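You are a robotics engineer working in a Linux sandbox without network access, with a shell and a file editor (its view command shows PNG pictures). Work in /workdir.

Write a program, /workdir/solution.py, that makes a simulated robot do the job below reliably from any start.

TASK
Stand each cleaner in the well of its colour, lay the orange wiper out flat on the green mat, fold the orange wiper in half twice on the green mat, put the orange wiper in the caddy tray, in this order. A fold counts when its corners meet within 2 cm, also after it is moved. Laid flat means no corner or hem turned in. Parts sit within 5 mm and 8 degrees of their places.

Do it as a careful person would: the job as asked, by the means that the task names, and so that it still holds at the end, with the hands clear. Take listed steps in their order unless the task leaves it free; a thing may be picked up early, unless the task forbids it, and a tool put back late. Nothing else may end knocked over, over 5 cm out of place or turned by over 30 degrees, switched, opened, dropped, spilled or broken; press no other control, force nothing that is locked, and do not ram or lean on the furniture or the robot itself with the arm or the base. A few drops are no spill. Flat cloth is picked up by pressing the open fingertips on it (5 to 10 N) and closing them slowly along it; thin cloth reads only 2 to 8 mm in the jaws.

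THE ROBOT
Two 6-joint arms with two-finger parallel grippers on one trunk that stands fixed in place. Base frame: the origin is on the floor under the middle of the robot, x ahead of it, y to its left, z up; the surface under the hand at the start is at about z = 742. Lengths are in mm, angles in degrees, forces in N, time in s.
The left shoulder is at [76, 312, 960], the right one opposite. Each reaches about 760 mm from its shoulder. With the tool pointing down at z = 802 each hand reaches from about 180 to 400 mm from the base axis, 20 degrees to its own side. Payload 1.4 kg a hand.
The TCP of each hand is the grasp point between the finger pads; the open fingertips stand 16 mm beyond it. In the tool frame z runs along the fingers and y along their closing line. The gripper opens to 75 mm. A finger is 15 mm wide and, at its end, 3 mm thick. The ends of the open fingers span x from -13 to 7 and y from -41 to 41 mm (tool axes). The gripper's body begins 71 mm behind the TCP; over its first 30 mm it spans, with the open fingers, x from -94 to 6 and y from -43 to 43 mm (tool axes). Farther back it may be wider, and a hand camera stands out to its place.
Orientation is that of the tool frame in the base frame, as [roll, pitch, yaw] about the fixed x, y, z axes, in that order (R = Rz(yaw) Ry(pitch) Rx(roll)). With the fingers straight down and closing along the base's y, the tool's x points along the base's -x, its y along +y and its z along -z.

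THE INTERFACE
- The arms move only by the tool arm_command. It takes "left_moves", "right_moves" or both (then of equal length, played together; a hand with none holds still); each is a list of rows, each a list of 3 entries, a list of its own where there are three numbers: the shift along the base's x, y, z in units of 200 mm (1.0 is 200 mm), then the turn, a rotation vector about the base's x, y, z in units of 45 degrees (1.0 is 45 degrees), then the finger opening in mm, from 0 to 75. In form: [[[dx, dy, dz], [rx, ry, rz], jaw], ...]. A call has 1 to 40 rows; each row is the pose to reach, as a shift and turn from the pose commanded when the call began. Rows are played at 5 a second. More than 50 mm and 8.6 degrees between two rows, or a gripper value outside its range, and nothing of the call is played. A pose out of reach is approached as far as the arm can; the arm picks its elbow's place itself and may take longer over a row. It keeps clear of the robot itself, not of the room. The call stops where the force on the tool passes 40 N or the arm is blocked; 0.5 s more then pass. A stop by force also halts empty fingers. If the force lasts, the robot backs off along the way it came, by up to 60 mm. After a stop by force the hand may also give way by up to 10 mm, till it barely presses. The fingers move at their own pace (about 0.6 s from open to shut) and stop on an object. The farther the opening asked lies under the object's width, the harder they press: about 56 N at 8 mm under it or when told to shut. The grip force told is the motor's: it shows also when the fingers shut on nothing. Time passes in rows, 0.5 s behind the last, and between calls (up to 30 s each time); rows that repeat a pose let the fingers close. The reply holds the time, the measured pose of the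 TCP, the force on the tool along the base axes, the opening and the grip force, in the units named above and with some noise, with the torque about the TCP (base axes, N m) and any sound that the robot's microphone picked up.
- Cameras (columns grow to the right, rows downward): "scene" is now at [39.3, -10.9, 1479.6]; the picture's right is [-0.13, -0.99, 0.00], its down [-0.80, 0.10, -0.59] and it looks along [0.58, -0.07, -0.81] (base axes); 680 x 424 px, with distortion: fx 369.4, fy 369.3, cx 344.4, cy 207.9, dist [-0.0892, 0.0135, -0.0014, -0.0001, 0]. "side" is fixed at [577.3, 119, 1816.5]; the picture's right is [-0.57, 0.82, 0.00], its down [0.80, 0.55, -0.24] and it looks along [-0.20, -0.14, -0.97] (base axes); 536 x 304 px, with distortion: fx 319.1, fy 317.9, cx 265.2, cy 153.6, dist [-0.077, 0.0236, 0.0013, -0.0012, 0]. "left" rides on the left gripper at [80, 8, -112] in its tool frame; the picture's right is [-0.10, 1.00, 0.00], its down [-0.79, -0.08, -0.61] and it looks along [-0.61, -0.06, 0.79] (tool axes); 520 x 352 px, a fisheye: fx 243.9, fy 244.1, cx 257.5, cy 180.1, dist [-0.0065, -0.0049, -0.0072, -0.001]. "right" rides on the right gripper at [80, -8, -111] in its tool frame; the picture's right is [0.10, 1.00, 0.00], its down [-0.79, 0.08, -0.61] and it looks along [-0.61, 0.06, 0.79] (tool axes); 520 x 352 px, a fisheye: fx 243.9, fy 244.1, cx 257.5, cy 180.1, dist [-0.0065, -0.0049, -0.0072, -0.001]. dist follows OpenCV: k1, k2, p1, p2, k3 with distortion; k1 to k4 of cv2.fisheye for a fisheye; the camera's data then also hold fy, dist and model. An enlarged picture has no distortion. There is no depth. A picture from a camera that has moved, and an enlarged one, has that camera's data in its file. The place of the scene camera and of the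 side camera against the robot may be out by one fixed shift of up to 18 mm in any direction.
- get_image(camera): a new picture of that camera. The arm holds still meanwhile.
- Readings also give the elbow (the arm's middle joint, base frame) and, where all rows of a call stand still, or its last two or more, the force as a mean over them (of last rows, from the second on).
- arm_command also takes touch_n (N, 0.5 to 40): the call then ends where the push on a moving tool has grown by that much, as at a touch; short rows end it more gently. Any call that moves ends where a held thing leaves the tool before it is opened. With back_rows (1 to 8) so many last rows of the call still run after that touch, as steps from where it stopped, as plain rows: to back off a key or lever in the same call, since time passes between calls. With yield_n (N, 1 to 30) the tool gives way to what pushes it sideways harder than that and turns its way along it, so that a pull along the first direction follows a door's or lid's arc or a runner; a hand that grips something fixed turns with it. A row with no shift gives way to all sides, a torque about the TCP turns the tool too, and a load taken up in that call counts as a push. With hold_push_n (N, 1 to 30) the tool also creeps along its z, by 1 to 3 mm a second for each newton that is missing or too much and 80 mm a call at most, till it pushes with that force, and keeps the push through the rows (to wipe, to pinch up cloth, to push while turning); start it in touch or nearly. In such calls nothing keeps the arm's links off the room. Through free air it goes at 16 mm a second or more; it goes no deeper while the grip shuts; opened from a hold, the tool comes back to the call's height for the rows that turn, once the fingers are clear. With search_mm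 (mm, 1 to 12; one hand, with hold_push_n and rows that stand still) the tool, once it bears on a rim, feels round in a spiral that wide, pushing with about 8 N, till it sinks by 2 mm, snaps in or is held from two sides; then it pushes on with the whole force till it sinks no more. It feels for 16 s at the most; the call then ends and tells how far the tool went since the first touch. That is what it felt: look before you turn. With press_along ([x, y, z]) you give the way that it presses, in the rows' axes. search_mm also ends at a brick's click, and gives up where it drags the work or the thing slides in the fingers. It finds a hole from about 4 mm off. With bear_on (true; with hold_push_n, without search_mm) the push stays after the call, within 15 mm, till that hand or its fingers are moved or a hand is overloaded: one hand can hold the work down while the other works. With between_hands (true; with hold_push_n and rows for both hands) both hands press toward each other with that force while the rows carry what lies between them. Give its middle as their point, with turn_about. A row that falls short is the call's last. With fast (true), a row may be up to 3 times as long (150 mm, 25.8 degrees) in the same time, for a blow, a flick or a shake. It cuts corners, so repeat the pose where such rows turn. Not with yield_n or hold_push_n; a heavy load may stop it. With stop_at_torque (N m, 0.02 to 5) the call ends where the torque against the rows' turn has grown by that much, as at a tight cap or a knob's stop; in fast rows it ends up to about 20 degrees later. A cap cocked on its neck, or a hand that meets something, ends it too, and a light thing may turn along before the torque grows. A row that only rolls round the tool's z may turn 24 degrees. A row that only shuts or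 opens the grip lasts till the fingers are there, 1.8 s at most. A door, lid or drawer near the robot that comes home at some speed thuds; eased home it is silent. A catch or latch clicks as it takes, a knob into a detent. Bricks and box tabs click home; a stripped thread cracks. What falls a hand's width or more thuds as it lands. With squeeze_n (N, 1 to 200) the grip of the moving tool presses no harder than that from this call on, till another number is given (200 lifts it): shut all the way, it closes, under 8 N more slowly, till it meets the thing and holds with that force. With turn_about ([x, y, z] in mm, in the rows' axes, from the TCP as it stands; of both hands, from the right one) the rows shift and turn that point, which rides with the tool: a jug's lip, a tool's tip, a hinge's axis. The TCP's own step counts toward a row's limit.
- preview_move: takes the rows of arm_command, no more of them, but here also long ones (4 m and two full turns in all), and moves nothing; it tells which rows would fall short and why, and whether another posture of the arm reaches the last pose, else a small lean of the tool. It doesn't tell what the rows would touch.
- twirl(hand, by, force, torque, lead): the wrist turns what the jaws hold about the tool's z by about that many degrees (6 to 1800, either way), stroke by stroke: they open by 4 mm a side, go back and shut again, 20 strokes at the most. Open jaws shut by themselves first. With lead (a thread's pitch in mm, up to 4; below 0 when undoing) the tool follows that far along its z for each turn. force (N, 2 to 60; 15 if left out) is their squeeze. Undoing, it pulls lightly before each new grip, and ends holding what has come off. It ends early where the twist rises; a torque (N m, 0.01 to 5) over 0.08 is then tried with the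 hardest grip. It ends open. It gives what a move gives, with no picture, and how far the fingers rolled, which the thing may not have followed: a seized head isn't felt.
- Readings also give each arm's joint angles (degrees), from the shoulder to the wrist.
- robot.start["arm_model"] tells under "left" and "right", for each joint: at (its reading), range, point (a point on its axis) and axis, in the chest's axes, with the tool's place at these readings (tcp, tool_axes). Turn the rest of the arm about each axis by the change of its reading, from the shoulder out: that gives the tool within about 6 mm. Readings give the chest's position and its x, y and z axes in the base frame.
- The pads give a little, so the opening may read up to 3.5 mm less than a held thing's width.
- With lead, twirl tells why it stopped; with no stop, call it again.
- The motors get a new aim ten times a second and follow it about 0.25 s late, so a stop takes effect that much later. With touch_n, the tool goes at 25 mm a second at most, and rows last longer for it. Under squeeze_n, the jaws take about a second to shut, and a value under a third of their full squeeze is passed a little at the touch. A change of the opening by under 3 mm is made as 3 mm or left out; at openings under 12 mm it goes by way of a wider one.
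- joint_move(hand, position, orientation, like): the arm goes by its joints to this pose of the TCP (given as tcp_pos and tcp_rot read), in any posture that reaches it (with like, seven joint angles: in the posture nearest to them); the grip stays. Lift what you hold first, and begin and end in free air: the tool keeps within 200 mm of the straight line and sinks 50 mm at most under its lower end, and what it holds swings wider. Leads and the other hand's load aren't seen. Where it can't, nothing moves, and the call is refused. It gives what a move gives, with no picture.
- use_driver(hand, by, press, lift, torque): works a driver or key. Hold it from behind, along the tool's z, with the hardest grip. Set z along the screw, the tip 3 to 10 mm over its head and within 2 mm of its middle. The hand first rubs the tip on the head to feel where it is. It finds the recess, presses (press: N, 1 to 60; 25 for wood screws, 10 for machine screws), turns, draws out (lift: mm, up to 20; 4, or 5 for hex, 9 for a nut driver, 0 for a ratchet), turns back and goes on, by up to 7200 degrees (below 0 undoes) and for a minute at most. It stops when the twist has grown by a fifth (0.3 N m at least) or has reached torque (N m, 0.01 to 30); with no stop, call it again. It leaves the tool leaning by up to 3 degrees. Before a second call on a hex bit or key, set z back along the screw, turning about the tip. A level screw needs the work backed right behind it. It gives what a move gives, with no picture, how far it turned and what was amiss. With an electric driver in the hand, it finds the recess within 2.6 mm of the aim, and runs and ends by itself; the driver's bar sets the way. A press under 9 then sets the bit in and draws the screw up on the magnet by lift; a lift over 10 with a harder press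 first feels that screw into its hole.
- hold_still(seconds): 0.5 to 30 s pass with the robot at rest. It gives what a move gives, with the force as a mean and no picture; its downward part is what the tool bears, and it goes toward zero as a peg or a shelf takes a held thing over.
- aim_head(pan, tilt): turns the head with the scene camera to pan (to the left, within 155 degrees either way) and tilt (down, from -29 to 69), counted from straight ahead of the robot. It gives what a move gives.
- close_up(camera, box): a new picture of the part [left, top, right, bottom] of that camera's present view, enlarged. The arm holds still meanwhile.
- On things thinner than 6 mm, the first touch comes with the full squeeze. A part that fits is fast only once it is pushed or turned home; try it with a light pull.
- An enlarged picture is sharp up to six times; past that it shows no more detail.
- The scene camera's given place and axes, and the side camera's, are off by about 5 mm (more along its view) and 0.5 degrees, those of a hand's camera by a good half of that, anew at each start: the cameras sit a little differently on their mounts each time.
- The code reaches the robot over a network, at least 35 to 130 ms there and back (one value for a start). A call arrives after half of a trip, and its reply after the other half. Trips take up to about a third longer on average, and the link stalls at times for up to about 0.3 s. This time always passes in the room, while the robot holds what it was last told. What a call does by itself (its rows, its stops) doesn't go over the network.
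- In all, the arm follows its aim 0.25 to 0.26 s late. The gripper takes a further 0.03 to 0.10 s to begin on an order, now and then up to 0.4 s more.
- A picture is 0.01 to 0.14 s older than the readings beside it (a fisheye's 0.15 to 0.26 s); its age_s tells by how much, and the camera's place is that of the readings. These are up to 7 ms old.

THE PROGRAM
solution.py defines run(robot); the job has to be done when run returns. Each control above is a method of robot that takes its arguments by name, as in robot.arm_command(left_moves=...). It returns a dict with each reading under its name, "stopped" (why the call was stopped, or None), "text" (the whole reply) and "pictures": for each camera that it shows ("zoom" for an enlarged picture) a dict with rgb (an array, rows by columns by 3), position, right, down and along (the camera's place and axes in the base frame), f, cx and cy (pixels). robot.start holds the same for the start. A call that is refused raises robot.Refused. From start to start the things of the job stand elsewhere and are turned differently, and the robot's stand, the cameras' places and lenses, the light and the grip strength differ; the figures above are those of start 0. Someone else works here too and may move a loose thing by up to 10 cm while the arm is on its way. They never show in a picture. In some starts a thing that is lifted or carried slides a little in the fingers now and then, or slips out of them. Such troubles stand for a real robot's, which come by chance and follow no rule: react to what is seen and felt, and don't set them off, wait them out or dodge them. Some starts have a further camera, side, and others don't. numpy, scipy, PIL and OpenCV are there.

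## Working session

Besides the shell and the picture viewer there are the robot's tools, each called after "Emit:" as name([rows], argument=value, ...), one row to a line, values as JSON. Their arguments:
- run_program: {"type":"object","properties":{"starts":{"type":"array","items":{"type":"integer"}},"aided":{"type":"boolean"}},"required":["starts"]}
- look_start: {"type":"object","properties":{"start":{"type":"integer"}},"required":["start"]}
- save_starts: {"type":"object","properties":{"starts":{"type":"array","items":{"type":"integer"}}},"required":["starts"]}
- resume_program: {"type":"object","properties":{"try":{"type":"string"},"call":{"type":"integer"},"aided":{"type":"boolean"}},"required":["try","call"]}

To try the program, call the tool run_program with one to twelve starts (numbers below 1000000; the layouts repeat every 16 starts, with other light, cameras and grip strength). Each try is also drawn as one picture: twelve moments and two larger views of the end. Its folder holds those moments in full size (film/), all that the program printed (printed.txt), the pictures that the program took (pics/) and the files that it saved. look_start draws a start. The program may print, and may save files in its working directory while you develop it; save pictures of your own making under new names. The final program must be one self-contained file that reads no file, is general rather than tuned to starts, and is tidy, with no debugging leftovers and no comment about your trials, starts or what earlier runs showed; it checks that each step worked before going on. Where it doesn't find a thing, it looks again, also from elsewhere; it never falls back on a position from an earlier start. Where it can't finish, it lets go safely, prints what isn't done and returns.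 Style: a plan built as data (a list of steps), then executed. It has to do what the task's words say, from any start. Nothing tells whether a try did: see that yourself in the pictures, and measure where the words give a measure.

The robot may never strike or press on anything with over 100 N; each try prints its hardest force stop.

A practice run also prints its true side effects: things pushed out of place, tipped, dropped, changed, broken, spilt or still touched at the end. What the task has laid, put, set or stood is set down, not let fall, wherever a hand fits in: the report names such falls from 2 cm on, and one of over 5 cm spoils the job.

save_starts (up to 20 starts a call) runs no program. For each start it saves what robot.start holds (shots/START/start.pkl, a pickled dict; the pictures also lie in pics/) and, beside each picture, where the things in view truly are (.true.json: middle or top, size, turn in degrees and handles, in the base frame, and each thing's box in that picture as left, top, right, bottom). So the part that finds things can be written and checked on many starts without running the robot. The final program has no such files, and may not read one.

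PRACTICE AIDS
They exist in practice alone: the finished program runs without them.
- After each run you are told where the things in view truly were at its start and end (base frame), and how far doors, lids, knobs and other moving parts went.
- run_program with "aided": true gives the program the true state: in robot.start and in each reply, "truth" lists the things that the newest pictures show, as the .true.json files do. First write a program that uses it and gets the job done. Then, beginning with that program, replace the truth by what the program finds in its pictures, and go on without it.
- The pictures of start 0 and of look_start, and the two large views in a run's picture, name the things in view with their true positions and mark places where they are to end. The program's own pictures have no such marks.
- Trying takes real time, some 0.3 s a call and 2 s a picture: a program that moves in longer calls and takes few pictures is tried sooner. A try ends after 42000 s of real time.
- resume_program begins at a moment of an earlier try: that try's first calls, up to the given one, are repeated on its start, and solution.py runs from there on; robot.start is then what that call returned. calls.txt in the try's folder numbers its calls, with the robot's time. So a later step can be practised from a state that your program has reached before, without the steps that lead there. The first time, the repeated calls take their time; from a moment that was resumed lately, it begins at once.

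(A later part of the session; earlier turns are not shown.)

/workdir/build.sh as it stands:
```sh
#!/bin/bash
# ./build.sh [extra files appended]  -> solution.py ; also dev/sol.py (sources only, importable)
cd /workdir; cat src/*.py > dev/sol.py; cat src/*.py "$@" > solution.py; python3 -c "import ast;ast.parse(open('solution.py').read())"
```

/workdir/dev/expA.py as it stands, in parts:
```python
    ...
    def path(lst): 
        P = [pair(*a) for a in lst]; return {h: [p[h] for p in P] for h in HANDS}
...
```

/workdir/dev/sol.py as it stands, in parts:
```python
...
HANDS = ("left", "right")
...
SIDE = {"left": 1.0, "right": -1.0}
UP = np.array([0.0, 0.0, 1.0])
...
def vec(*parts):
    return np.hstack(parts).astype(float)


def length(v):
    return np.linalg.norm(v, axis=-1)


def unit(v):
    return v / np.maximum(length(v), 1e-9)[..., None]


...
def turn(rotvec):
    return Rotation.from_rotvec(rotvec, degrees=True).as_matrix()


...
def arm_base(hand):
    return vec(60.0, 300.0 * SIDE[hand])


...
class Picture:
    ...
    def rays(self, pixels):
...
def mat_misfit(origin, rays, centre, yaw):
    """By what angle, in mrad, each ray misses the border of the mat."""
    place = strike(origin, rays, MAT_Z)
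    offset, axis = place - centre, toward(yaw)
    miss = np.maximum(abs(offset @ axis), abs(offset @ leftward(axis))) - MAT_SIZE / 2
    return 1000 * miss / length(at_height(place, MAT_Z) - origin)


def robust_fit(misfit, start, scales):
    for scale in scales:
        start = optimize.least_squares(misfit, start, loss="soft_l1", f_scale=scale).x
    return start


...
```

```bash
cd /workdir && cat dev/devtools.py dev/expA.py dev/expB.py dev/calfit.py mont.py
```

```text
# ================================================================ DEV ONLY
import pickle as _pickle, time as _time, os as _os
from PIL import Image as _Image
np.set_printoptions(precision=1, suppress=True, linewidth=200)
_DEV = dict(n=0, rig=None, t0=_time.time(), pics=0)
def LOG(*a):
    rig = _DEV['rig']
    with open('dev.log', 'a') as f:
        print(f"[{_DEV['n']} t{rig.state['t']:.0f}]" if rig else '', *[round(float(x), 1) if isinstance(x, (float, np.floating)) else x for x in a], file=f)
def TRUTH(name):
    return _DEV.setdefault('truth', {}).get(name)
def CLOTH(tag=''):
    t = TRUTH('orange wiper')
    if t: LOG(tag, 'CLOTH', np.array(t['own_corners']).astype(int).tolist(), 'top', t['top_z'], 'open', str(t['lies_open']))
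    return t
def HAND(h, tag=''):
    rig = _DEV['rig']; s = rig.state
    LOG(tag, h, 'tip', rig.tip(h), 'az', heading(-rig.pose(h).rot[:, 0]), 'lean', np.degrees(np.arcsin(-rig.pose(h).rot[2, 0])), 'F', s[h + '_ft_force'], 'w', s[h + '_width'], s[h + '_gripper_force'])
def SHOT(pic, tag, marks=(), lines=(), extra=None):
    _os.makedirs('my', exist_ok=True); _DEV['pics'] += 1
    name = f"my/{_DEV['pics']:03d}_{tag}"
    im = np.ascontiguousarray(pic.rgb.copy())
    for l in lines:
        cv2.polylines(im, [np.int32(pic.pixels(l).round())], False, (0, 255, 255), 1)
    for m in marks:
        cv2.drawMarker(im, tuple(int(v) for v in pic.pixels(np.asarray(m, float)).round()), (0, 0, 255), cv2.MARKER_CROSS, 9, 1)
    _Image.fromarray(im).save(name + '.jpg', quality=88)
    rig = _DEV['rig']
    _pickle.dump(dict(pic={k: v for k, v in pic.__dict__.items() if k != 'rgb'}, png=cv2.imencode('.png', pic.rgb)[1], truth=dict(_DEV.get('truth', {})), n=_DEV['n'],
                      poses={h: tuple(rig.pose(h)) for h in HANDS}, widths={h: rig.width(h) for h in HANDS}, extra=extra), open(name + '.pkl', 'wb'))
_call = Rig.call
def _devcall(self, control, **k):
    _DEV['rig'] = self
    for t in self.state.get('truth', []): _DEV.setdefault('truth', {})[t['name']] = t
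    r = _call(self, control, **k); _DEV['n'] += 1
    for t in r.get('truth', []): _DEV.setdefault('truth', {})[t['name']] = t
    if r.get('stopped'): LOG('  stop:', r['stopped'][:150])
    known = ('t:', 'left_', 'right_', 'left joints allow', 'right joints allow', 'chest', 'head pan', 'taken', 'stopped')
    odd = [l for l in r['text'].split('\n') if l and not l.startswith(known) and 'it has an f' not in l]
    if odd: LOG('  text:', ' | '.join(odd)[:300])
    return r
Rig.call = _devcall

def setup(robot):
    rig = Rig(robot); bench = Bench(rig); w = Wiper(bench)
    bench.park(*HANDS); bench.find_mat(); LOG('mat', bench.mat, bench.mat_yaw, rig.offset['scene'], TRUTH('green mat')['top'])
    d = bench.mat - TRUTH('green mat')['top'][:2]
    bench.fixtures = [ROBOT_SHELF, Block(bench.on_mat(-35, 325), 0, (131, 100), 740, 778), Post(bench.on_mat(65, 250), 10, 854)]
    for n in ('contact cleaner can', 'alcohol bottle', 'swab tube', 'grease pen'):
        t = TRUTH(n)
        if t: bench.fixtures.append(Post(vec(t['centre'][:2]) + d, t['size'][0] / 2, t['foot_top_z'][1]))
    bench.true_hands()
    return rig, bench, w

def inward(border, k, span=15):
    a, b = border[(k + span) % len(border)] - border[k], border[k - span] - border[k]
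    return unit(leftward(unit(a) - unit(b)))

def trail(rig, bench, w, tag):
    start = bench.on_mat(-25, 165)
    watch = Pose(at_height(bench.on_mat(-70, 470), 960), tool(-82, 58))
    here = rig.tip('right')
    rig.move({'right': [w.aloft('right', at_height(here, 950)), w.aloft('right', at_height((here[:2] + start) / 2, 1120)), w.aloft('right', at_height(start, 1205))],
              'left': [between(rig.pose('left'), watch, s) for s in (.3, .7, 1)]})
    rig.wait(1)
    p = rig.look('left'); t = CLOTH('hang'); SHOT(p, tag + '_hang', marks=t['own_corners']); HAND('right', 'hang')
    low = min(c[2] for c in t['own_corners']); L = rig.tip('right')[2] - low
    way = -leftward(toward(bench.mat_yaw))
    pts = [(0, L + 20), (125, L - 30)]
    run = min((L - 55) / .85, 310)
    pts += [(125 + run * s, L - 30 - run * s * .85) for s in (.5, 1)]
    rig.move({'right': w.aloft('right', at_height(start, MAT_Z + L + 20))})
    rig.move({'right': [w.aloft('right', at_height(start + way * a, MAT_Z + z)) for a, z in pts[1:]]}, step=30)
    HAND('right', 'dragged')

def run(robot):
    try: run2(robot)
    except Trouble as e: LOG('TROUBLE', e); print(e)

def run2(robot):
    rig, bench, w = setup(robot)
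    b = w.outline('heap'); c = b.mean(0); k = np.argmax(length(b - c) - .5 * np.maximum(b[:, 0] - c[0], 0))
    spot = b[k] + unit(c - b[k]) * 22
    if not w.pinch({'right': (spot, w.stance('right', [at_height(spot, 744)], heading(c - b[k])))}): raise Trouble('miss1')
    trail(rig, bench, w, 's1')
    rig.move({'right': w.aloft('right', at_height(rig.tip('right') + [0, -15, 0], 765))}); w.let_go('right'); bench.park('right')
    b = w.outline('s1'); k = np.argmax(b[:, 1]); n = inward(b, k); spot = b[k] + n * 20
    if not w.pinch({'right': (spot, w.stance('right', [at_height(spot, 744)], heading(n)))}): raise Trouble('miss2')
    trail(rig, bench, w, 's2')
    b = w.outline('s2'); k = np.argmax(b[:, 1])
    opts = []
    for sgn in (1, -1):
        j = (k + sgn * 40) % len(b); chord = b[j] - b[k]
        opts.append((length(chord) + 2 * abs(chord[0]), j, leftward(unit(chord * sgn))))
    _, j, n = max(opts, key=lambda o: o[0]); spot = b[j] + n * 14
    if not w.pinch({'left': (spot, w.stance('left', [at_height(spot, 744)], heading(n)))}): raise Trouble('miss3')
    def pair(x, y, gap, z): return {h: w.aloft(h, at_height(bench.on_mat(x, y + SIDE[h] * gap / 2), z), -SIDE[h] * 45) for h in HANDS}
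    def path(lst): 
        P = [pair(*a) for a in lst]; return {h: [p[h] for p in P] for h in HANDS}
    rig.move(path([(0, -100, 300, 950), (100, 0, 320, 1060)]))
    st = rig.move(path([(100, 0, 410, 1060)]), step=6, touch_n=12); gap = length(rig.tip('left') - rig.tip('right')); LOG('gap', gap); HAND('left'); HAND('right')
    gap -= 8
    rig.move(path([(130, 0, gap, 1030)])); rig.wait(1)
    p = rig.look('scene'); SHOT(p, 's3_hang'); t = CLOTH('s3hang'); L = 1030 - min(c[2] for c in t['own_corners'])
    rig.move(path([(130, 0, gap, 742 + L + 15), (30, 0, gap, 742 + L - 30), (-150, 0, gap, 742 + L - 30 - 170), (-160, 0, gap, 765)]), step=30)
    w.let_go('left'); bench.park('left')
    b = w.outline('s3')
    line = unit(vec(0, 1)); k = np.argmax(b[:, 0]); n = inward(b, k); spot = b[k] + n * 20
    if not w.pinch({'left': (spot, w.stance('left', [at_height(spot, 744)], heading(n)))}): raise Trouble('miss4')
    rig.move(path([(0, 0, 230, 950), (120, 0, 240, 1080)]))
    st = rig.move(path([(120, 0, 320, 1080)]), step=6, touch_n=12); gap = length(rig.tip('left') - rig.tip('right')); LOG('gap', gap); HAND('left'); HAND('right')
    gap -= 8
    rig.move(path([(190, 0, gap, 1060)])); rig.wait(1)
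    p = rig.look('scene'); SHOT(p, 's4_hang'); t = CLOTH('s4hang'); L = 1060 - min(c[2] for c in t['own_corners'])
    rig.move(path([(190, 0, gap, 742 + L + 5), (120, 0, gap, 742 + L - 30), (0, 0, gap, 742 + L / 2), (-130, 0, gap, 752)]), step=30)
    w.let_go(*HANDS); bench.park(*HANDS); w.outline('s4')

def run(robot):
    rig = Rig(robot); bench = Bench(rig)
    bench.park(*HANDS); bench.find_mat(); mat = vec(TRUTH('green mat')['top'][:2]); rng = np.random.default_rng(1)
    data = []
    for hand in HANDS:
        n = 0
        while n < 22:
            az0 = heading(mat - arm_base(hand)); az = az0 + rng.uniform(-65, 65); lean = rng.uniform(-15, 40); z = rng.uniform(900, 1010)
            R = tool(az, lean); back = (z + 100 - 742) * np.tan(np.radians(lean + 24)) - 90
            spot = mat - min(back, 170) * toward(az) + rng.uniform(-25, 25, 2); P = Pose(at_height(spot, z), R)
            if rig.room(hand, P.pos, R) < 6 or spot[0] > 470 or clearance(P.pos, R, gripper_points(0), [ROBOT_SHELF]) < 25: continue
            n += 1
            rig.move({hand: P}, jaws={hand: 0})
            a = rig.look(hand) if n < 4 else None
            rig.wait(.5); p = rig.look(hand)
            data.append(dict(hand=hand, q=rig.state[hand + '_joint angles'], pose=tuple(rig.pose(hand)), pos=p.pos, rays=p.rays(mat_border(p)), mat=mat,
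                             early=None if a is None else (a.pos, a.rays(mat_border(a))), F=rig.state[hand + '_ft_force'], T=rig.state[hand + '_ft_torque']))
        if hand == 'left':
            rig.move({hand: Pose(at_height(bench.on_mat(-70, 300), 1000), tool(-60, 30))})
            print(rig.call('preview_move', left_moves=[[[-.3, .9, -.2], [0, 0, -1], 0]])['text'])
        bench.park(hand)
    _pickle.dump(data, open('calib.pkl', 'wb'))
import sys; sys.path.insert(0,'/workdir/dev')
from sol import *
import pickle
np.set_printoptions(precision=1,suppress=True,linewidth=220)
def pnp(pose,pos,rays,mat):
    P,R=pose; eye=(pos-P)@R; r=rays@R
    def f(x): return vec(mat_misfit(P+x[:3]+R@turn(x[3:])@eye, r@(R@turn(x[3:])).T, mat,0.), x[:3]/20, x[3:]/3)
    x=robust_fit(f,np.zeros(6),(40,5)); s=optimize.least_squares(f,x,loss='soft_l1',f_scale=1.5)
    return s.x,np.median(abs(f(s.x))),np.sqrt(np.diag(np.linalg.inv(s.jac.T@s.jac)))
if __name__=='__main__':
  for run in sys.argv[1:]:
    for d in pickle.load(open(run+'/calib.pkl','rb')):
        if d['hand']=='left' and run!=sys.argv[1]: continue
        x,e,sd=pnp(d['pose'],d['pos'],d['rays'],d['mat'])
        if sd[:3].max()>2.5 or e>1.5: continue
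        ex='' if d['early'] is None else pnp(d['pose'],*d['early'],d['mat'])[0]-x
        q=np.delete(d['q'],2)
        print(d['hand'][0],q.round().astype(int),'pitch',round(q[1]+q[2]+q[3]-180),'dp',x[:3],'dr',x[3:],ex)
import sys
from PIL import Image, ImageDraw
def mont(files,out,cols=2,scale=1.0):
    ims=[Image.open(f).convert('RGB') for f in files]
    ims=[i.resize((int(i.width*scale),int(i.height*scale)),Image.LANCZOS) if scale!=1 else i for i in ims]
    w=max(i.width for i in ims);h=max(i.height for i in ims)
    rows=(len(ims)+cols-1)//cols
    M=Image.new('RGB',(w*cols,h*rows))
    for k,i in enumerate(ims):
        M.paste(i,((k%cols)*w,(k//cols)*h))
        d=ImageDraw.Draw(M); n=files[k].split('/'); lab=(n[1][:18]+' ' if len(n)>2 else '')+n[-1]
        d.rectangle([(k%cols)*w,(k//cols)*h,(k%cols)*w+6*len(lab)+4,(k//cols)*h+12],fill=(0,0,0))
        d.text(((k%cols)*w+2,(k//cols)*h),lab,fill=(255,255,0))
    M.save(out)
if __name__=='__main__':
    mont(sys.argv[4:],sys.argv[1],int(sys.argv[2]),float(sys.argv[3]))
```

```bash
cd /workdir && cat > dev/calfit2.py <<'EOF'
import sys; sys.path.insert(0,'/workdir/dev')
from sol import *
import pickle
np.set_printoptions(precision=2,suppress=True,linewidth=220)
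def chain(hand,q):
    """joint axes and points (6), tool pose from angles"""
    s=SIDE[hand]; q1,q2,q4,q5,q6,q7=np.delete(q,2)
    R1=turn([0,0,-s*q1]); base=vec(arm_base(hand),960)
    sh=base+R1@vec(20,0,0); y=R1[:,1]
    R2=R1@turn([0,q2,0]); el=sh+R2@vec(0,0,264)
    R3=R1@turn([0,q2+q4,0]); j4=el+R3@vec(-60,0,245)
    R4=R1@turn([0,q2+q4+q5-180,0]); wr=j4+R4@vec(0,0,-74)
    R5=R4@turn([s*(q6-90),0,0]); R6=R5@turn([0,0,s*q7]); R=R6*[-1,1,-1]
    tcp=wr+R@vec(44,0,166.3)
    axes=np.array([UP,y,y,y,R4[:,0],R5[:,2]]); pts=np.array([base,sh,el,j4,wr,wr])
    return axes,pts,tcp,R
def grav(hand,q):
    axes,pts,tcp,R=chain(hand,q)
    # masses (kg) and coms
    m=[(1.2,(pts[1]+pts[2])/2,1),(1.0,(pts[2]+pts[3])/2,2),(0.4,(pts[3]+pts[4])/2,3),(0.4,pts[4]+R[:,2]*30,4),(0.7,pts[4]+R[:,2]*90+R[:,0]*15,5)]
    tau=np.zeros(6)
    for mass,c,k in m:
        for j in range(k+1): tau[j]+=axes[j]@np.cross((c-pts[j])/1000,-UP*9.81*mass)
    return tau
def predict(d,dq,shift,mrot,mpos):
    axes,pts,tcp,R=d['chain']; P,Rr=d['pose']
    T=np.eye(3); t=np.zeros(3)
    for a,p,v in zip(axes,pts,dq):
        r=turn(a*v); t=t+T@(p-r@p); T=T@r
    Pn=T@P+t+shift; Rn=T@Rr
    return Pn+Rn@(d['eye']+mpos), d['r']@(Rn@turn(mrot)).T, Pn, Rn
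def load(run,hand):
    D=[d for d in pickle.load(open(run+'/calib.pkl','rb')) if d['hand']==hand and len(d['rays'])>150]
    for d in D:
        d['chain']=chain(hand,d['q']); P,R=d['pose']; d['eye']=(d['pos']-P)@R; d['r']=(d['rays']@R)[::4]; d['tau']=grav(hand,d['q'])
    return D
def fit(D,sag=True,pri=(3,1.5,3,.4,2.)):
    def res(x,D=D): return [mat_misfit(*predict(d,x[:6]+(x[15:21]*d['tau'] if sag else 0),x[6:9],x[9:12],x[12:15])[:2],d['mat'],0.) for d in D]
    def f(x): return vec(*res(x), x[:6]/pri[0]*3, x[6:9]/pri[1]*3, x[9:12]/pri[3]*3, x[12:15]/pri[2]*3, x[15:]/pri[4]*3)
    x=robust_fit(f,np.zeros(21),(40,3))
    return x,res
if __name__=='__main__':
  for run in sys.argv[1:]:
    for hand in HANDS:
        D=load(run,hand)
        print(run,hand,len(D),'fk err',max(length(d['chain'][2]-d['pose'][0]) for d in D).round(1))
        for sag in (False,True):
            x,res=fit(D,sag)
            print('  dq',x[:6],'shift',x[6:9],'mrot',x[9:12],'mpos',x[12:15],'sag',x[15:])
            print('    ',np.array([np.median(abs(r)) for r in res(x)]).round(1))
EOF
./build.sh dev/devtools.py dev/expB.py; time python3 dev/calfit2.py runs/007_start*
```

```text
runs/007_start0 left 22 fk err 0.7
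  dq [ 0.4   0.67 -0.15 -1.02 -1.44 -2.09] shift [-2.63  0.91 -1.82] mrot [-0.54 -0.53 -0.08] mpos [-7.24 -2.06 -2.11] sag [0. 0. 0. 0. 0. 0.]
     [3.4 1.4 0.7 3.3 1.3 1.3 2.8 1.6 1.8 3.1 0.6 2.1 2.5 1.3 1.4 0.9 0.9 1.  2.2 1.5 2.7 0.6]
  dq [ 0.37  0.03 -0.79 -1.04 -1.49 -2.03] shift [-1.84  1.79  2.76] mrot [-0.6  -0.63 -0.03] mpos [-6.15 -2.72  3.85] sag [0.   0.03 0.17 0.23 1.08 0.41]
     [2.9 1.1 0.7 3.  1.  1.2 2.7 1.7 1.3 2.7 0.6 2.4 2.  1.8 1.4 0.9 0.6 1.  2.4 1.5 2.3 0.7]
runs/007_start0 right 22 fk err 0.5
  dq [ 0.29 -0.7   1.07 -1.56 -1.92  0.48] shift [-2.74  3.92 -0.24] mrot [-0.34 -0.26 -0.12] mpos [-4.16 -1.23 -1.52] sag [0. 0. 0. 0. 0. 0.]
     [1.3 1.2 1.  1.4 2.1 0.6 1.7 0.8 0.8 1.  1.2 3.5 2.1 1.7 1.5 2.6 0.9 1.2 1.5 1.6 1.4 1.4]
  dq [ 0.36 -1.48  1.25 -1.48 -1.89  0.44] shift [-1.02  4.18  2.47] mrot [-0.29 -0.36 -0.1 ] mpos [-2.65 -0.93  1.62] sag [ 0.    0.08  0.01  0.47  0.7  -1.23]
     [1.1 1.3 0.5 1.1 2.3 0.5 1.1 0.6 1.  0.7 0.7 3.2 1.6 1.8 1.3 1.2 0.8 0.8 0.8 1.1 0.8 1.1]
runs/007_start2 left 22 fk err 0.7
  dq [-0.27 -0.09  0.08 -2.11  1.8  -4.1 ] shift [-9.34 -7.8  -5.11] mrot [-0.36  0.09 -0.08] mpos [-5.3  -1.01 -1.36] sag [0. 0. 0. 0. 0. 0.]
     [2.1 1.3 2.1 1.8 2.9 2.  2.7 0.9 2.7 0.9 0.6 1.  1.2 0.6 3.3 3.4 1.9 2.3 1.8 1.8 2.1 3.6]
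  dq [-0.31  0.73 -2.32 -2.23  1.78 -4.38] shift [-12.17  -2.58   3.14] mrot [-0.39 -0.   -0.37] mpos [-5.07 -1.94  6.29] sag [-0.   -0.03  0.35  0.06  0.99  0.78]
     [1.4 1.5 1.9 1.1 2.6 1.8 2.3 0.9 2.6 0.9 1.1 0.6 1.  0.7 3.4 2.9 1.9 2.5 2.1 1.7 1.8 3.6]
runs/007_start2 right 22 fk err 0.6
  dq [ 0.66 -0.45  0.85  0.01 -1.75 -2.86] shift [ 3.75 -0.3  -1.64] mrot [-0.22  0.03 -0.01] mpos [ 2.67  1.42 -5.61] sag [0. 0. 0. 0. 0. 0.]
     [1.9 1.3 1.3 1.2 1.6 1.7 0.8 2.4 1.2 0.8 1.4 1.7 1.1 1.7 0.9 1.  1.4 0.6 2.4 1.  0.4 1.5]
  dq [ 0.6  -1.16  1.47  0.36 -1.7  -2.86] shift [ 5.82 -0.06 -1.65] mrot [-0.2  -0.04 -0.07] mpos [ 3.57  1.45 -4.19] sag [-0.    0.06 -0.12  0.46  0.64 -6.77]
     [1.3 0.8 0.5 0.8 1.3 1.2 0.5 2.1 1.6 0.7 1.4 1.5 1.1 1.3 0.7 0.8 0.9 0.7 2.8 1.6 0.6 1. ]
runs/007_start27 left 22 fk err 0.7
  dq [ 0.15  0.13  0.76 -0.52  0.26 -4.74] shift [ 1.01 -3.85 -0.47] mrot [-0.32  0.2   0.01] mpos [-2.64  2.57 -0.55] sag [0. 0. 0. 0. 0. 0.]
     [1.1 2.  1.1 1.4 1.4 1.4 0.8 1.8 1.6 1.5 1.1 1.7 2.6 1.8 0.8 2.1 1.2 2.1 1.5 1.1 0.7 1.4]
  dq [ 0.12 -0.91  0.53 -0.53  0.21 -4.7 ] shift [ 3.18 -4.83  0.48] mrot [-0.38  0.25  0.04] mpos [-2.4   1.74  1.18] sag [-0.    0.06  0.15  0.09  0.44 -0.86]
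     [1.  1.9 1.1 1.8 0.9 1.2 0.7 1.6 1.5 1.  1.  1.3 2.5 1.2 0.6 2.2 1.  2.1 1.5 1.1 0.7 1. ]
runs/007_start27 right 22 fk err 0.6
  dq [-0.37 -0.38  0.04  0.69  0.57 -4.96] shift [ 1.96 -2.47 -4.84] mrot [-0.11 -0.3   0.22] mpos [ 0.23  0.25 -2.72] sag [0. 0. 0. 0. 0. 0.]
     [1.4 1.9 1.5 0.7 1.3 2.  1.4 1.1 1.4 0.6 1.1 1.1 1.7 0.7 2.1 1.6 0.9 0.6 1.  2.3 0.8 0.7]
  dq [-0.43 -1.51  1.52  0.83  0.56 -4.93] shift [ 4.8  -0.71 -2.73] mrot [-0.18 -0.38  0.2 ] mpos [1.88 0.23 0.44] sag [-0.    0.08 -0.22  0.74  0.77 -0.68]
     [1.1 1.2 1.1 1.  0.8 0.8 1.2 1.  1.9 0.8 0.9 1.  1.6 0.6 1.5 0.7 0.6 0.9 1.2 1.8 0.5 0.5]
runs/007_start6 left 22 fk err 0.6
  dq [ 0.21  0.99  0.63 -1.76 -0.78  0.8 ] shift [-3.16  1.99  3.04] mrot [-0.81 -0.26 -0.18] mpos [-1.38 -1.49  1.45] sag [0. 0. 0. 0. 0. 0.]
     [3.4 1.6 2.1 2.4 1.7 0.9 1.1 1.3 1.1 1.6 1.8 2.9 1.4 2.3 3.8 2.5 2.2 1.7 1.2 0.9 1.5 2.9]
  dq [ 0.21 -1.49  0.19 -1.7  -0.93  0.98] shift [ 1.83 -0.83  2.89] mrot [-0.94 -0.21  0.04] mpos [-0.79 -3.1   4.6 ] sag [ 0.    0.12  0.34 -0.    0.85  0.48]
     [2.1 1.4 1.9 2.5 1.3 1.3 1.7 1.1 1.8 1.2 1.3 2.1 1.6 1.1 3.1 2.5 2.4 1.7 1.  0.9 1.3 2.7]
runs/007_start6 right 22 fk err 0.5
  dq [ 0.3  -0.56  1.34  0.89 -1.63  1.5 ] shift [10.15  4.66 -0.19] mrot [-0.06 -0.57  0.35] mpos [-3.37  0.99 -1.49] sag [0. 0. 0. 0. 0. 0.]
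     [1.1 1.5 1.1 1.3 2.4 1.8 0.7 0.9 1.1 1.8 1.7 1.4 1.  1.5 3.1 0.5 1.8 0.7 2.2 1.7 2.7 1.5]
  dq [ 0.29 -1.05  2.7   0.85 -1.6   1.28] shift [10.34  4.16  0.72] mrot [-0.02 -0.5   0.12] mpos [-3.64  1.34  0.  ] sag [ 0.    0.04 -0.24  0.69  0.02 -0.44]
     [1.1 1.  0.9 1.3 1.3 2.2 0.8 1.3 1.5 2.  0.9 0.7 1.1 0.8 3.  0.7 1.7 0.8 1.6 1.4 1.2 1.3]
real	0m13.295s
user	0m25.202s
sys	0m0.204s
```

```bash
cd /workdir && cat > dev/calfit3.py <<'EOF'
import sys; sys.path.insert(0,'/workdir/dev')
from calfit2 import *
from scipy.linalg import lstsq
import glob
# linearised: per view 6-dof information matrices
def viewinfo(d):
    P,R=d['pose']; C=P+R@d['eye']; rays=d['r']@R.T
    def f(x): return mat_misfit(C+x[:3],rays@turn(x[3:]).T,d['mat'],0.)
    x=robust_fit(lambda x: vec(f(x),x[:3]/30,x[3:]/5),np.zeros(6),(40,5,1))
    r=f(x); J=np.stack([(f(x+e*1e-3)-r)/1e-3 for e in np.eye(6)],1); w=1/np.sqrt(1+r**2)*(abs(r)<4)
    H=(J*w[:,None]).T@J/ (len(r)/20); L=np.linalg.cholesky(H+1e-6*np.eye(6)).T
    return x,L,np.median(abs(r))
def cols(d):
    axes,pts,tcp,R=d['chain']; C=d['pose'][0]+d['pose'][1]@d['eye']; k=np.pi/180
    Jq=np.array([vec(np.cross(a,C-p)*k,a) for a,p in zip(axes,pts)]).T
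    own=dict(dq=Jq,shift=np.vstack([np.eye(3),np.zeros((3,3))]),mrot=np.vstack([np.zeros((3,3)),R]),mpos=np.vstack([R,np.zeros((3,3))]),
      tilt=np.array([vec(np.cross(a,C-pts[0])*k,a) for a in np.eye(3)[:2]]).T,
      link=np.array([vec(unit(pts[i+1]-pts[i]),0,0,0) for i in (1,2,3)]).T,
      ecc=np.hstack([Jq*np.sin(np.radians(np.delete(d['q'],2))),Jq*np.cos(np.radians(np.delete(d['q'],2)))]),
      playo=Jq*d['dir'], gplayo=Jq*np.tanh(d['tau']/.08))
    sh=dict(sag=Jq*d['tau'],play=Jq*d['dir'],gplay=Jq*np.tanh(d['tau']/.08))
    return own,sh
sets=[]
for run in sorted(glob.glob('runs/007_start*')):
    for hand in HANDS:
        D=load(run,hand)
        for a,b in zip([None]+D,D): b['dir']=np.zeros(6) if a is None else np.tanh(np.delete(vec(b['q'])-a['q'],2)/2)
        for d in D: d['info']=viewinfo(d); d['cols']=cols(d)
        sets.append(D)
pickle.dump(sets,open('/tmp/sets.pkl','wb'))
print('own noise',np.median([d['info'][2] for D in sets for d in D]))
PR=dict(dq=2,shift=5,mrot=.3,mpos=2.5,tilt=.5,link=2,ecc=.3,sag=1,play=.5,gplay=.5,playo=.3,gplayo=.3)
def solve(own,sh,show=False):
    n=sum(sets[0][0]['cols'][0][k].shape[1] for k in own); m=6*len(sh); A=[];b=[]
    for i,D in enumerate(sets):
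        for d in D:
            M=np.zeros((6,n*len(sets)+m)); M[:,i*n:(i+1)*n]=np.hstack([d['cols'][0][k] for k in own])
            if sh: M[:,-m:]=np.hstack([d['cols'][1][k] for k in sh])
            A.append(d['info'][1]@M); b.append(d['info'][1]@d['info'][0])
    A=np.vstack(A); b=np.hstack(b)
    pr=vec(*([[PR[k]]*sets[0][0]['cols'][0][k].shape[1] for k in own]*len(sets)),*[[PR[k]]*6 for k in sh])
    x=lstsq(np.vstack([A,np.diag(3/pr)]),vec(b,0*pr))[0]; r=(A@x-b)
    print(own,sh,'rms mrad',np.sqrt(np.sum(r**2)/len(r)*6/20).round(2), x[-m:] if sh else '')
    if show: print(x[:n*len(sets)].reshape(len(sets),n).round(1))
B=['dq','shift','mrot','mpos']
solve(B,[]);solve(B,['sag']);solve(B,['sag','play']);solve(B,['sag','play','gplay'],1);solve(B+['tilt'],['sag','play','gplay']);solve(B+['link'],['sag','play','gplay']);solve(B+['ecc'],['sag','play','gplay']);solve(B+['playo','gplayo'],['sag','play','gplay']);solve(B+['tilt','link'],['sag','play','gplay'],1)
EOF
time python3 dev/calfit3.py
```

```text
own noise 0.4036462419811467
['dq', 'shift', 'mrot', 'mpos'] [] rms mrad 8.22 
['dq', 'shift', 'mrot', 'mpos'] ['sag'] rms mrad 8.15 [-0.    0.03  0.27 -0.06  1.01 -0.08]
['dq', 'shift', 'mrot', 'mpos'] ['sag', 'play'] rms mrad 8.11 [-0.    0.05  0.22  0.06  0.97 -0.01 -0.03 -0.05  0.    0.01  0.03  0.14]
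['dq', 'shift', 'mrot', 'mpos'] ['sag', 'play', 'gplay'] rms mrad 8.1 [ 0.    0.04  0.17  0.12  0.93  0.   -0.02 -0.05 -0.    0.01  0.02  0.14  0.   -0.17 -0.16 -0.08 -0.01  0.01]
[[  0.2   0.2  -0.6  -0.9  -1.4  -1.8  -0.7   1.7   2.1  -0.6  -0.7   0.1  -6.   -2.5   2.6]
 [  3.4  -1.2  -3.4   3.1  -2.8  -2.2  -0.   -4.2 -10.7  -0.7   1.3   0.4 -16.   -7.   -0.2]
 [ -0.3  -0.3  -0.8  -1.8   1.8  -3.8  -8.8  -6.4  -0.8  -0.5  -0.1   0.1  -4.5  -1.7   3.2]
 [  0.3  -0.5   0.6  -0.3  -1.7  -2.5   5.    1.    2.8  -0.3  -0.2   0.    4.1   1.3  -2.8]
 [  0.1  -0.1   0.6  -0.8   0.2  -4.6   2.4  -4.1   5.8  -0.4   0.1   0.1  -1.6   1.7   4. ]
 [ -0.3  -0.5   0.    0.2   0.5  -5.1   3.5  -1.6   1.7  -0.2  -0.5   0.1   1.6  -0.4   1.1]
 [  0.3   0.4   0.4  -1.8  -0.9   0.9  -2.9   1.9   6.8  -0.8  -0.4   0.   -0.8  -1.6   6.4]
 [  0.6  -0.6   0.5   1.2  -1.7   0.9  11.8   4.6   2.3  -0.1  -0.7   0.   -2.1  -0.4   1.4]]
['dq', 'shift', 'mrot', 'mpos', 'tilt'] ['sag', 'play', 'gplay'] rms mrad 7.06 [-0.    0.06  0.17  0.2   0.44 -0.21 -0.01 -0.04 -0.01 -0.01 -0.01  0.07  0.   -0.37 -0.23  0.04 -0.01 -0.65]
['dq', 'shift', 'mrot', 'mpos', 'link'] ['sag', 'play', 'gplay'] rms mrad 7.74 [ 0.    0.09  0.29 -0.23  1.35 -0.01 -0.03 -0.06 -0.03 -0.02  0.03  0.11 -0.   -0.44 -0.05 -0.14  0.01 -0.02]
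['dq', 'shift', 'mrot', 'mpos', 'ecc'] ['sag', 'play', 'gplay'] rms mrad 6.79 [ 0.    0.08  0.53 -0.08  0.46 -0.21 -0.01 -0.06 -0.04 -0.02 -0.   -0.01 -0.   -0.34 -0.69 -0.07  0.02 -0.64]
['dq', 'shift', 'mrot', 'mpos', 'playo', 'gplayo'] ['sag', 'play', 'gplay'] rms mrad 7.53 [-0.    0.05  0.22  0.08  0.84 -0.21 -0.04 -0.08 -0.01  0.01  0.01  0.15 -0.   -0.23 -0.15 -0.11 -0.02 -0.64]
['dq', 'shift', 'mrot', 'mpos', 'tilt', 'link'] ['sag', 'play', 'gplay'] rms mrad 6.73 [ 0.    0.08  0.23 -0.02  0.74 -0.17 -0.01 -0.04 -0.03 -0.03 -0.    0.05  0.   -0.45 -0.15 -0.    0.01 -0.54]
[[  0.3  -0.1  -0.7  -0.8  -1.7  -1.7   1.   -1.8  -3.4  -0.2  -0.6   0.1  -5.1  -0.9   1.5   0.1  -0.8  -0.8  -1.   -1.3]
 [  2.9  -5.4  -3.2   2.9  -1.6  -2.8   6.6   6.2  15.   -2.9  -2.2   0.5   8.1 -15.   36.3  -6.8   5.1  18.6   6.5 -10.1]
 [ -0.2  -1.   -0.2  -2.2   1.6  -3.8  -8.8  -9.    0.6  -0.3  -0.1   0.1  -4.   -0.8   3.5   0.2  -0.3  -1.2   0.    1. ]
 [  0.5  -0.4   0.4  -0.2  -1.7  -2.7   4.7   0.   -1.7  -0.2   0.2   0.    2.1   1.6  -4.8   0.1  -0.4   0.2   0.2  -1.3]
 [ -0.   -0.1   0.4  -0.6  -0.   -4.4   3.1  -4.9  -1.   -0.1   0.3  -0.   -2.7   2.9   0.7   0.   -0.9  -0.6  -0.3  -0.6]
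 [ -0.5  -0.3  -0.3   0.3   0.7  -5.    3.2  -0.9  -3.9  -0.3  -0.2   0.1   0.3  -0.4  -1.7   0.   -0.5  -0.3  -0.3  -1.6]
 [  0.3  -0.    0.2  -1.5  -1.2   1.2  -1.2  -2.1  -1.9  -0.3  -0.3  -0.1  -0.5   0.4   3.2   0.3  -1.1  -1.   -1.7  -1.4]
 [  0.3   0.1   1.    0.1  -1.5   1.1   8.5   4.4  -1.6  -0.2  -0.2  -0.   -4.9   0.4  -0.7   0.1  -0.9   2.   -0.   -2.3]]
real	0m2.626s
user	0m2.960s
sys	0m0.094s
```

```bash
cd /workdir && sed -i "s/        sets.append(D)/        sets.append([d for d in D if abs(d['info'][0][:3]).max()<30 and abs(d['info'][0][3:]).max()<7 and d['info'][2]<1.])/" dev/calfit3.py && sed -i "s/^print('own noise'/print([len(D) for D in sets],'own noise'/" dev/calfit3.py && python3 dev/calfit3.py
```

```text
[22, 21, 22, 22, 22, 22, 22, 22] own noise 0.4033170088030636
['dq', 'shift', 'mrot', 'mpos'] [] rms mrad 1.88 
['dq', 'shift', 'mrot', 'mpos'] ['sag'] rms mrad 1.76 [ 0.    0.05  0.12  0.21  0.53 -0.17]
['dq', 'shift', 'mrot', 'mpos'] ['sag', 'play'] rms mrad 1.67 [ 0.    0.06  0.1   0.22  0.52 -0.17 -0.01 -0.04 -0.02 -0.01 -0.01 -0.02]
['dq', 'shift', 'mrot', 'mpos'] ['sag', 'play', 'gplay'] rms mrad 1.63 [-0.    0.07  0.15  0.14  0.61 -0.14 -0.02 -0.04 -0.02 -0.01 -0.   -0.01 -0.   -0.32  0.07  0.07 -0.01 -0.44]
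[[ 0.3 -0.4 -0.5 -1.  -1.5 -1.9 -0.2  0.  -0.6 -0.6 -0.6  0.1 -6.  -2.4  1.6]
 [ 0.4 -0.8  0.2 -1.4 -1.9  0.5 -1.7  3.5  1.9 -0.3 -0.4  0.  -2.8 -0.3  1. ]
 [-0.3 -1.1 -0.3 -2.1  1.8 -3.9 -8.4 -7.6 -2.4 -0.4  0.1  0.1 -4.5 -1.4  3.4]
 [ 0.5 -0.7 -0.   0.2 -1.7 -2.7  4.8  0.  -0.3 -0.2 -0.   0.   3.4  1.7 -3.3]
 [ 0.1 -0.6  0.6 -0.7  0.2 -4.7  3.3 -4.7  2.2 -0.4  0.2  0.1 -2.3  1.5  2.5]
 [-0.5 -0.7 -0.2  0.4  0.6 -5.   3.6 -1.6 -0.7 -0.1 -0.4  0.1  0.9  0.5  0.2]
 [ 0.3 -0.1  0.5 -1.8 -0.9  0.9 -1.5  0.9  3.7 -0.8 -0.3  0.  -1.2 -1.9  4.9]
 [ 0.2 -0.7  0.8  0.7 -1.6  1.2 11.4  5.3  3.  -0.1 -0.6 -0.  -2.7  0.5  0.7]]
['dq', 'shift', 'mrot', 'mpos', 'tilt'] ['sag', 'play', 'gplay'] rms mrad 1.27 [-0.    0.07  0.11  0.24  0.78 -0.15 -0.02 -0.04 -0.02 -0.02  0.01  0.01 -0.   -0.25  0.12  0.06  0.04 -0.48]
['dq', 'shift', 'mrot', 'mpos', 'link'] ['sag', 'play', 'gplay'] rms mrad 1.55 [-0.    0.06  0.1   0.15  0.5  -0.13 -0.01 -0.04 -0.01 -0.01 -0.   -0.01  0.   -0.25  0.13  0.07  0.03 -0.4 ]
['dq', 'shift', 'mrot', 'mpos', 'ecc'] ['sag', 'play', 'gplay'] rms mrad 1.49 [-0.    0.03  0.16  0.17  0.54 -0.12 -0.01 -0.03 -0.02 -0.01  0.   -0.    0.   -0.2   0.14  0.06  0.   -0.37]
['dq', 'shift', 'mrot', 'mpos', 'playo', 'gplayo'] ['sag', 'play', 'gplay'] rms mrad 1.44 [ 0.    0.06  0.14  0.12  0.61 -0.07 -0.02 -0.04 -0.02 -0.01 -0.01 -0.01  0.   -0.28  0.09  0.01 -0.01 -0.22]
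['dq', 'shift', 'mrot', 'mpos', 'tilt', 'link'] ['sag', 'play', 'gplay'] rms mrad 1.22 [ 0.    0.06  0.06  0.29  0.6  -0.14 -0.02 -0.03 -0.02 -0.02  0.01  0.01  0.   -0.21  0.18  0.07  0.05 -0.45]
[[ 0.4 -0.3 -0.1 -1.  -1.7 -1.7  0.6 -2.2 -1.4 -0.1 -0.7  0.  -5.1 -0.5  1.7  0.3 -0.7 -1.3 -1.8 -0. ]
 [ 0.4 -0.5  0.3 -1.3 -1.9  0.5 -0.7  4.9  1.4 -0.4 -0.3  0.  -3.1 -0.9 -1.  -0.  -0.5 -1.6 -1.9  1.2]
 [-0.2 -1.3  0.3 -2.4  1.7 -3.8 -8.3 -9.9  1.1 -0.2 -0.1  0.1 -3.8 -0.7  3.6  0.4 -0.2 -1.9 -1.   0.7]
 [ 0.5 -0.5  0.3  0.3 -1.7 -2.7  5.   0.2 -0.4 -0.2  0.   0.   3.2  1.7 -4.   0.1 -0.3 -1.2 -0.8  0.7]
 [-0.  -0.3  0.6 -0.6 -0.  -4.4  3.3 -4.8  0.2 -0.1  0.2  0.  -2.5  2.9  1.3  0.2 -0.9 -1.2 -1.3  0.3]
 [-0.5 -0.4 -0.3  0.5  0.7 -5.   4.  -0.8 -2.3 -0.3 -0.3  0.1  1.  -0.1 -1.1 -0.  -0.4 -2.  -1.4 -1.1]
 [ 0.3 -0.2  0.7 -1.6 -1.2  1.2 -1.4 -2.  -0.3 -0.2 -0.4 -0.1 -0.4  0.7  3.4  0.5 -1.  -1.1 -2.5  0.3]
 [ 0.2  0.   1.1  0.4 -1.5  1.2  9.1  5.   1.4 -0.2 -0.3 -0.  -4.2  0.2 -0.   0.1 -0.8  0.3 -1.  -0.4]]
```

```bash
cd /workdir && ls runs runs/006*/my runs/005*/my 2>/dev/null | head -80
```

```text
runs:
002_start0
003_start0
003_start16
004_start0
006_start0
006_start11
006_start2
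006_start6
007_start0
007_start2
007_start27
007_start6

runs/006_start0/my:
001_heap.jpg
001_heap.pkl
002_s1_hang.jpg
002_s1_hang.pkl
003_s1.jpg
003_s1.pkl
004_s2_hang.jpg
004_s2_hang.pkl
005_s2.jpg
005_s2.pkl
006_s3_hang.jpg
006_s3_hang.pkl
007_s3.jpg
007_s3.pkl

runs/006_start11/my:
001_heap.jpg
001_heap.pkl
002_s1_hang.jpg
002_s1_hang.pkl
003_s1.jpg
003_s1.pkl
004_s2_hang.jpg
004_s2_hang.pkl
005_s2.jpg
005_s2.pkl

runs/006_start2/my:
001_heap.jpg
001_heap.pkl

runs/006_start6/my:
001_heap.jpg
001_heap.pkl
```

```bash
cd /workdir && python3 mont.py v/m.png 3 0.75 runs/006_start0/my/*.jpg runs/006_start11/my/00[135]*.jpg runs/006_start2/my/*.jpg runs/006_start6/my/*.jpg; grep -E "CLOTH|down|gap" runs/006_start0/dev.log
```

```text
[14 t22] heap CLOTH [[526, -153, 743], [497, -240, 743], [386, -220, 743], [422, -128, 752]] top 802.0 open 0.26
[16 t26] down [ 357.6 -246.7] right tip [ 356.8 -245.9  745.8] az 20.0 lean -0.3 F [-2.6, 0.1, 3.6] w 33.8 0.0
[21 t36] hang CLOTH [[384, 100, 907], [429, 27, 962], [354, 2, 1145], [419, 10, 1058]] top 1232.0 open 0.13
[28 t48] s1 CLOTH [[436, -80, 743], [435, -139, 743], [310, -390, 741], [386, -230, 743]] top 771.0 open 0.4
[30 t54] down [ 429.4 -104.5] right tip [ 428.4 -104.   747. ] az 95.0 lean 0.3 F [-0.2, -1.1, 1.2] w 34.6 0.0
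[35 t65] hang CLOTH [[383, 37, 1221], [436, 13, 929], [331, -40, 810], [447, 27, 951]] top 1221.0 open 0.11
[38 t70] s2 CLOTH [[384, -416, 845], [314, -201, 744], [387, -79, 743], [283, -236, 744]] top 853.0 open 0.34
[40 t77] down [ 418.3 -138.9] left tip [ 415.3 -138.5  748.7] az 65.2 lean -15.9 F [-1.9, 4.2, 6.0] w 33.8 0.3
[45 t95] gap 324.3
[48 t98] s3hang CLOTH [[539, -286, 1032], [488, -88, 862], [564, -34, 1039], [508, -129, 839]] top 1060.0 open 0.15
[53 t108] s3 CLOTH [[252, -292, 762], [352, -139, 745], [233, 73, 741], [372, -167, 743]] top 773.0 open 0.38
[55 t114] down [ 342.9 -162.6] left tip [ 343.5 -163.4  787. ] az -9.6 lean 19.9 F [-0.8, -0.4, 0.0] w 33.8 0.2
```

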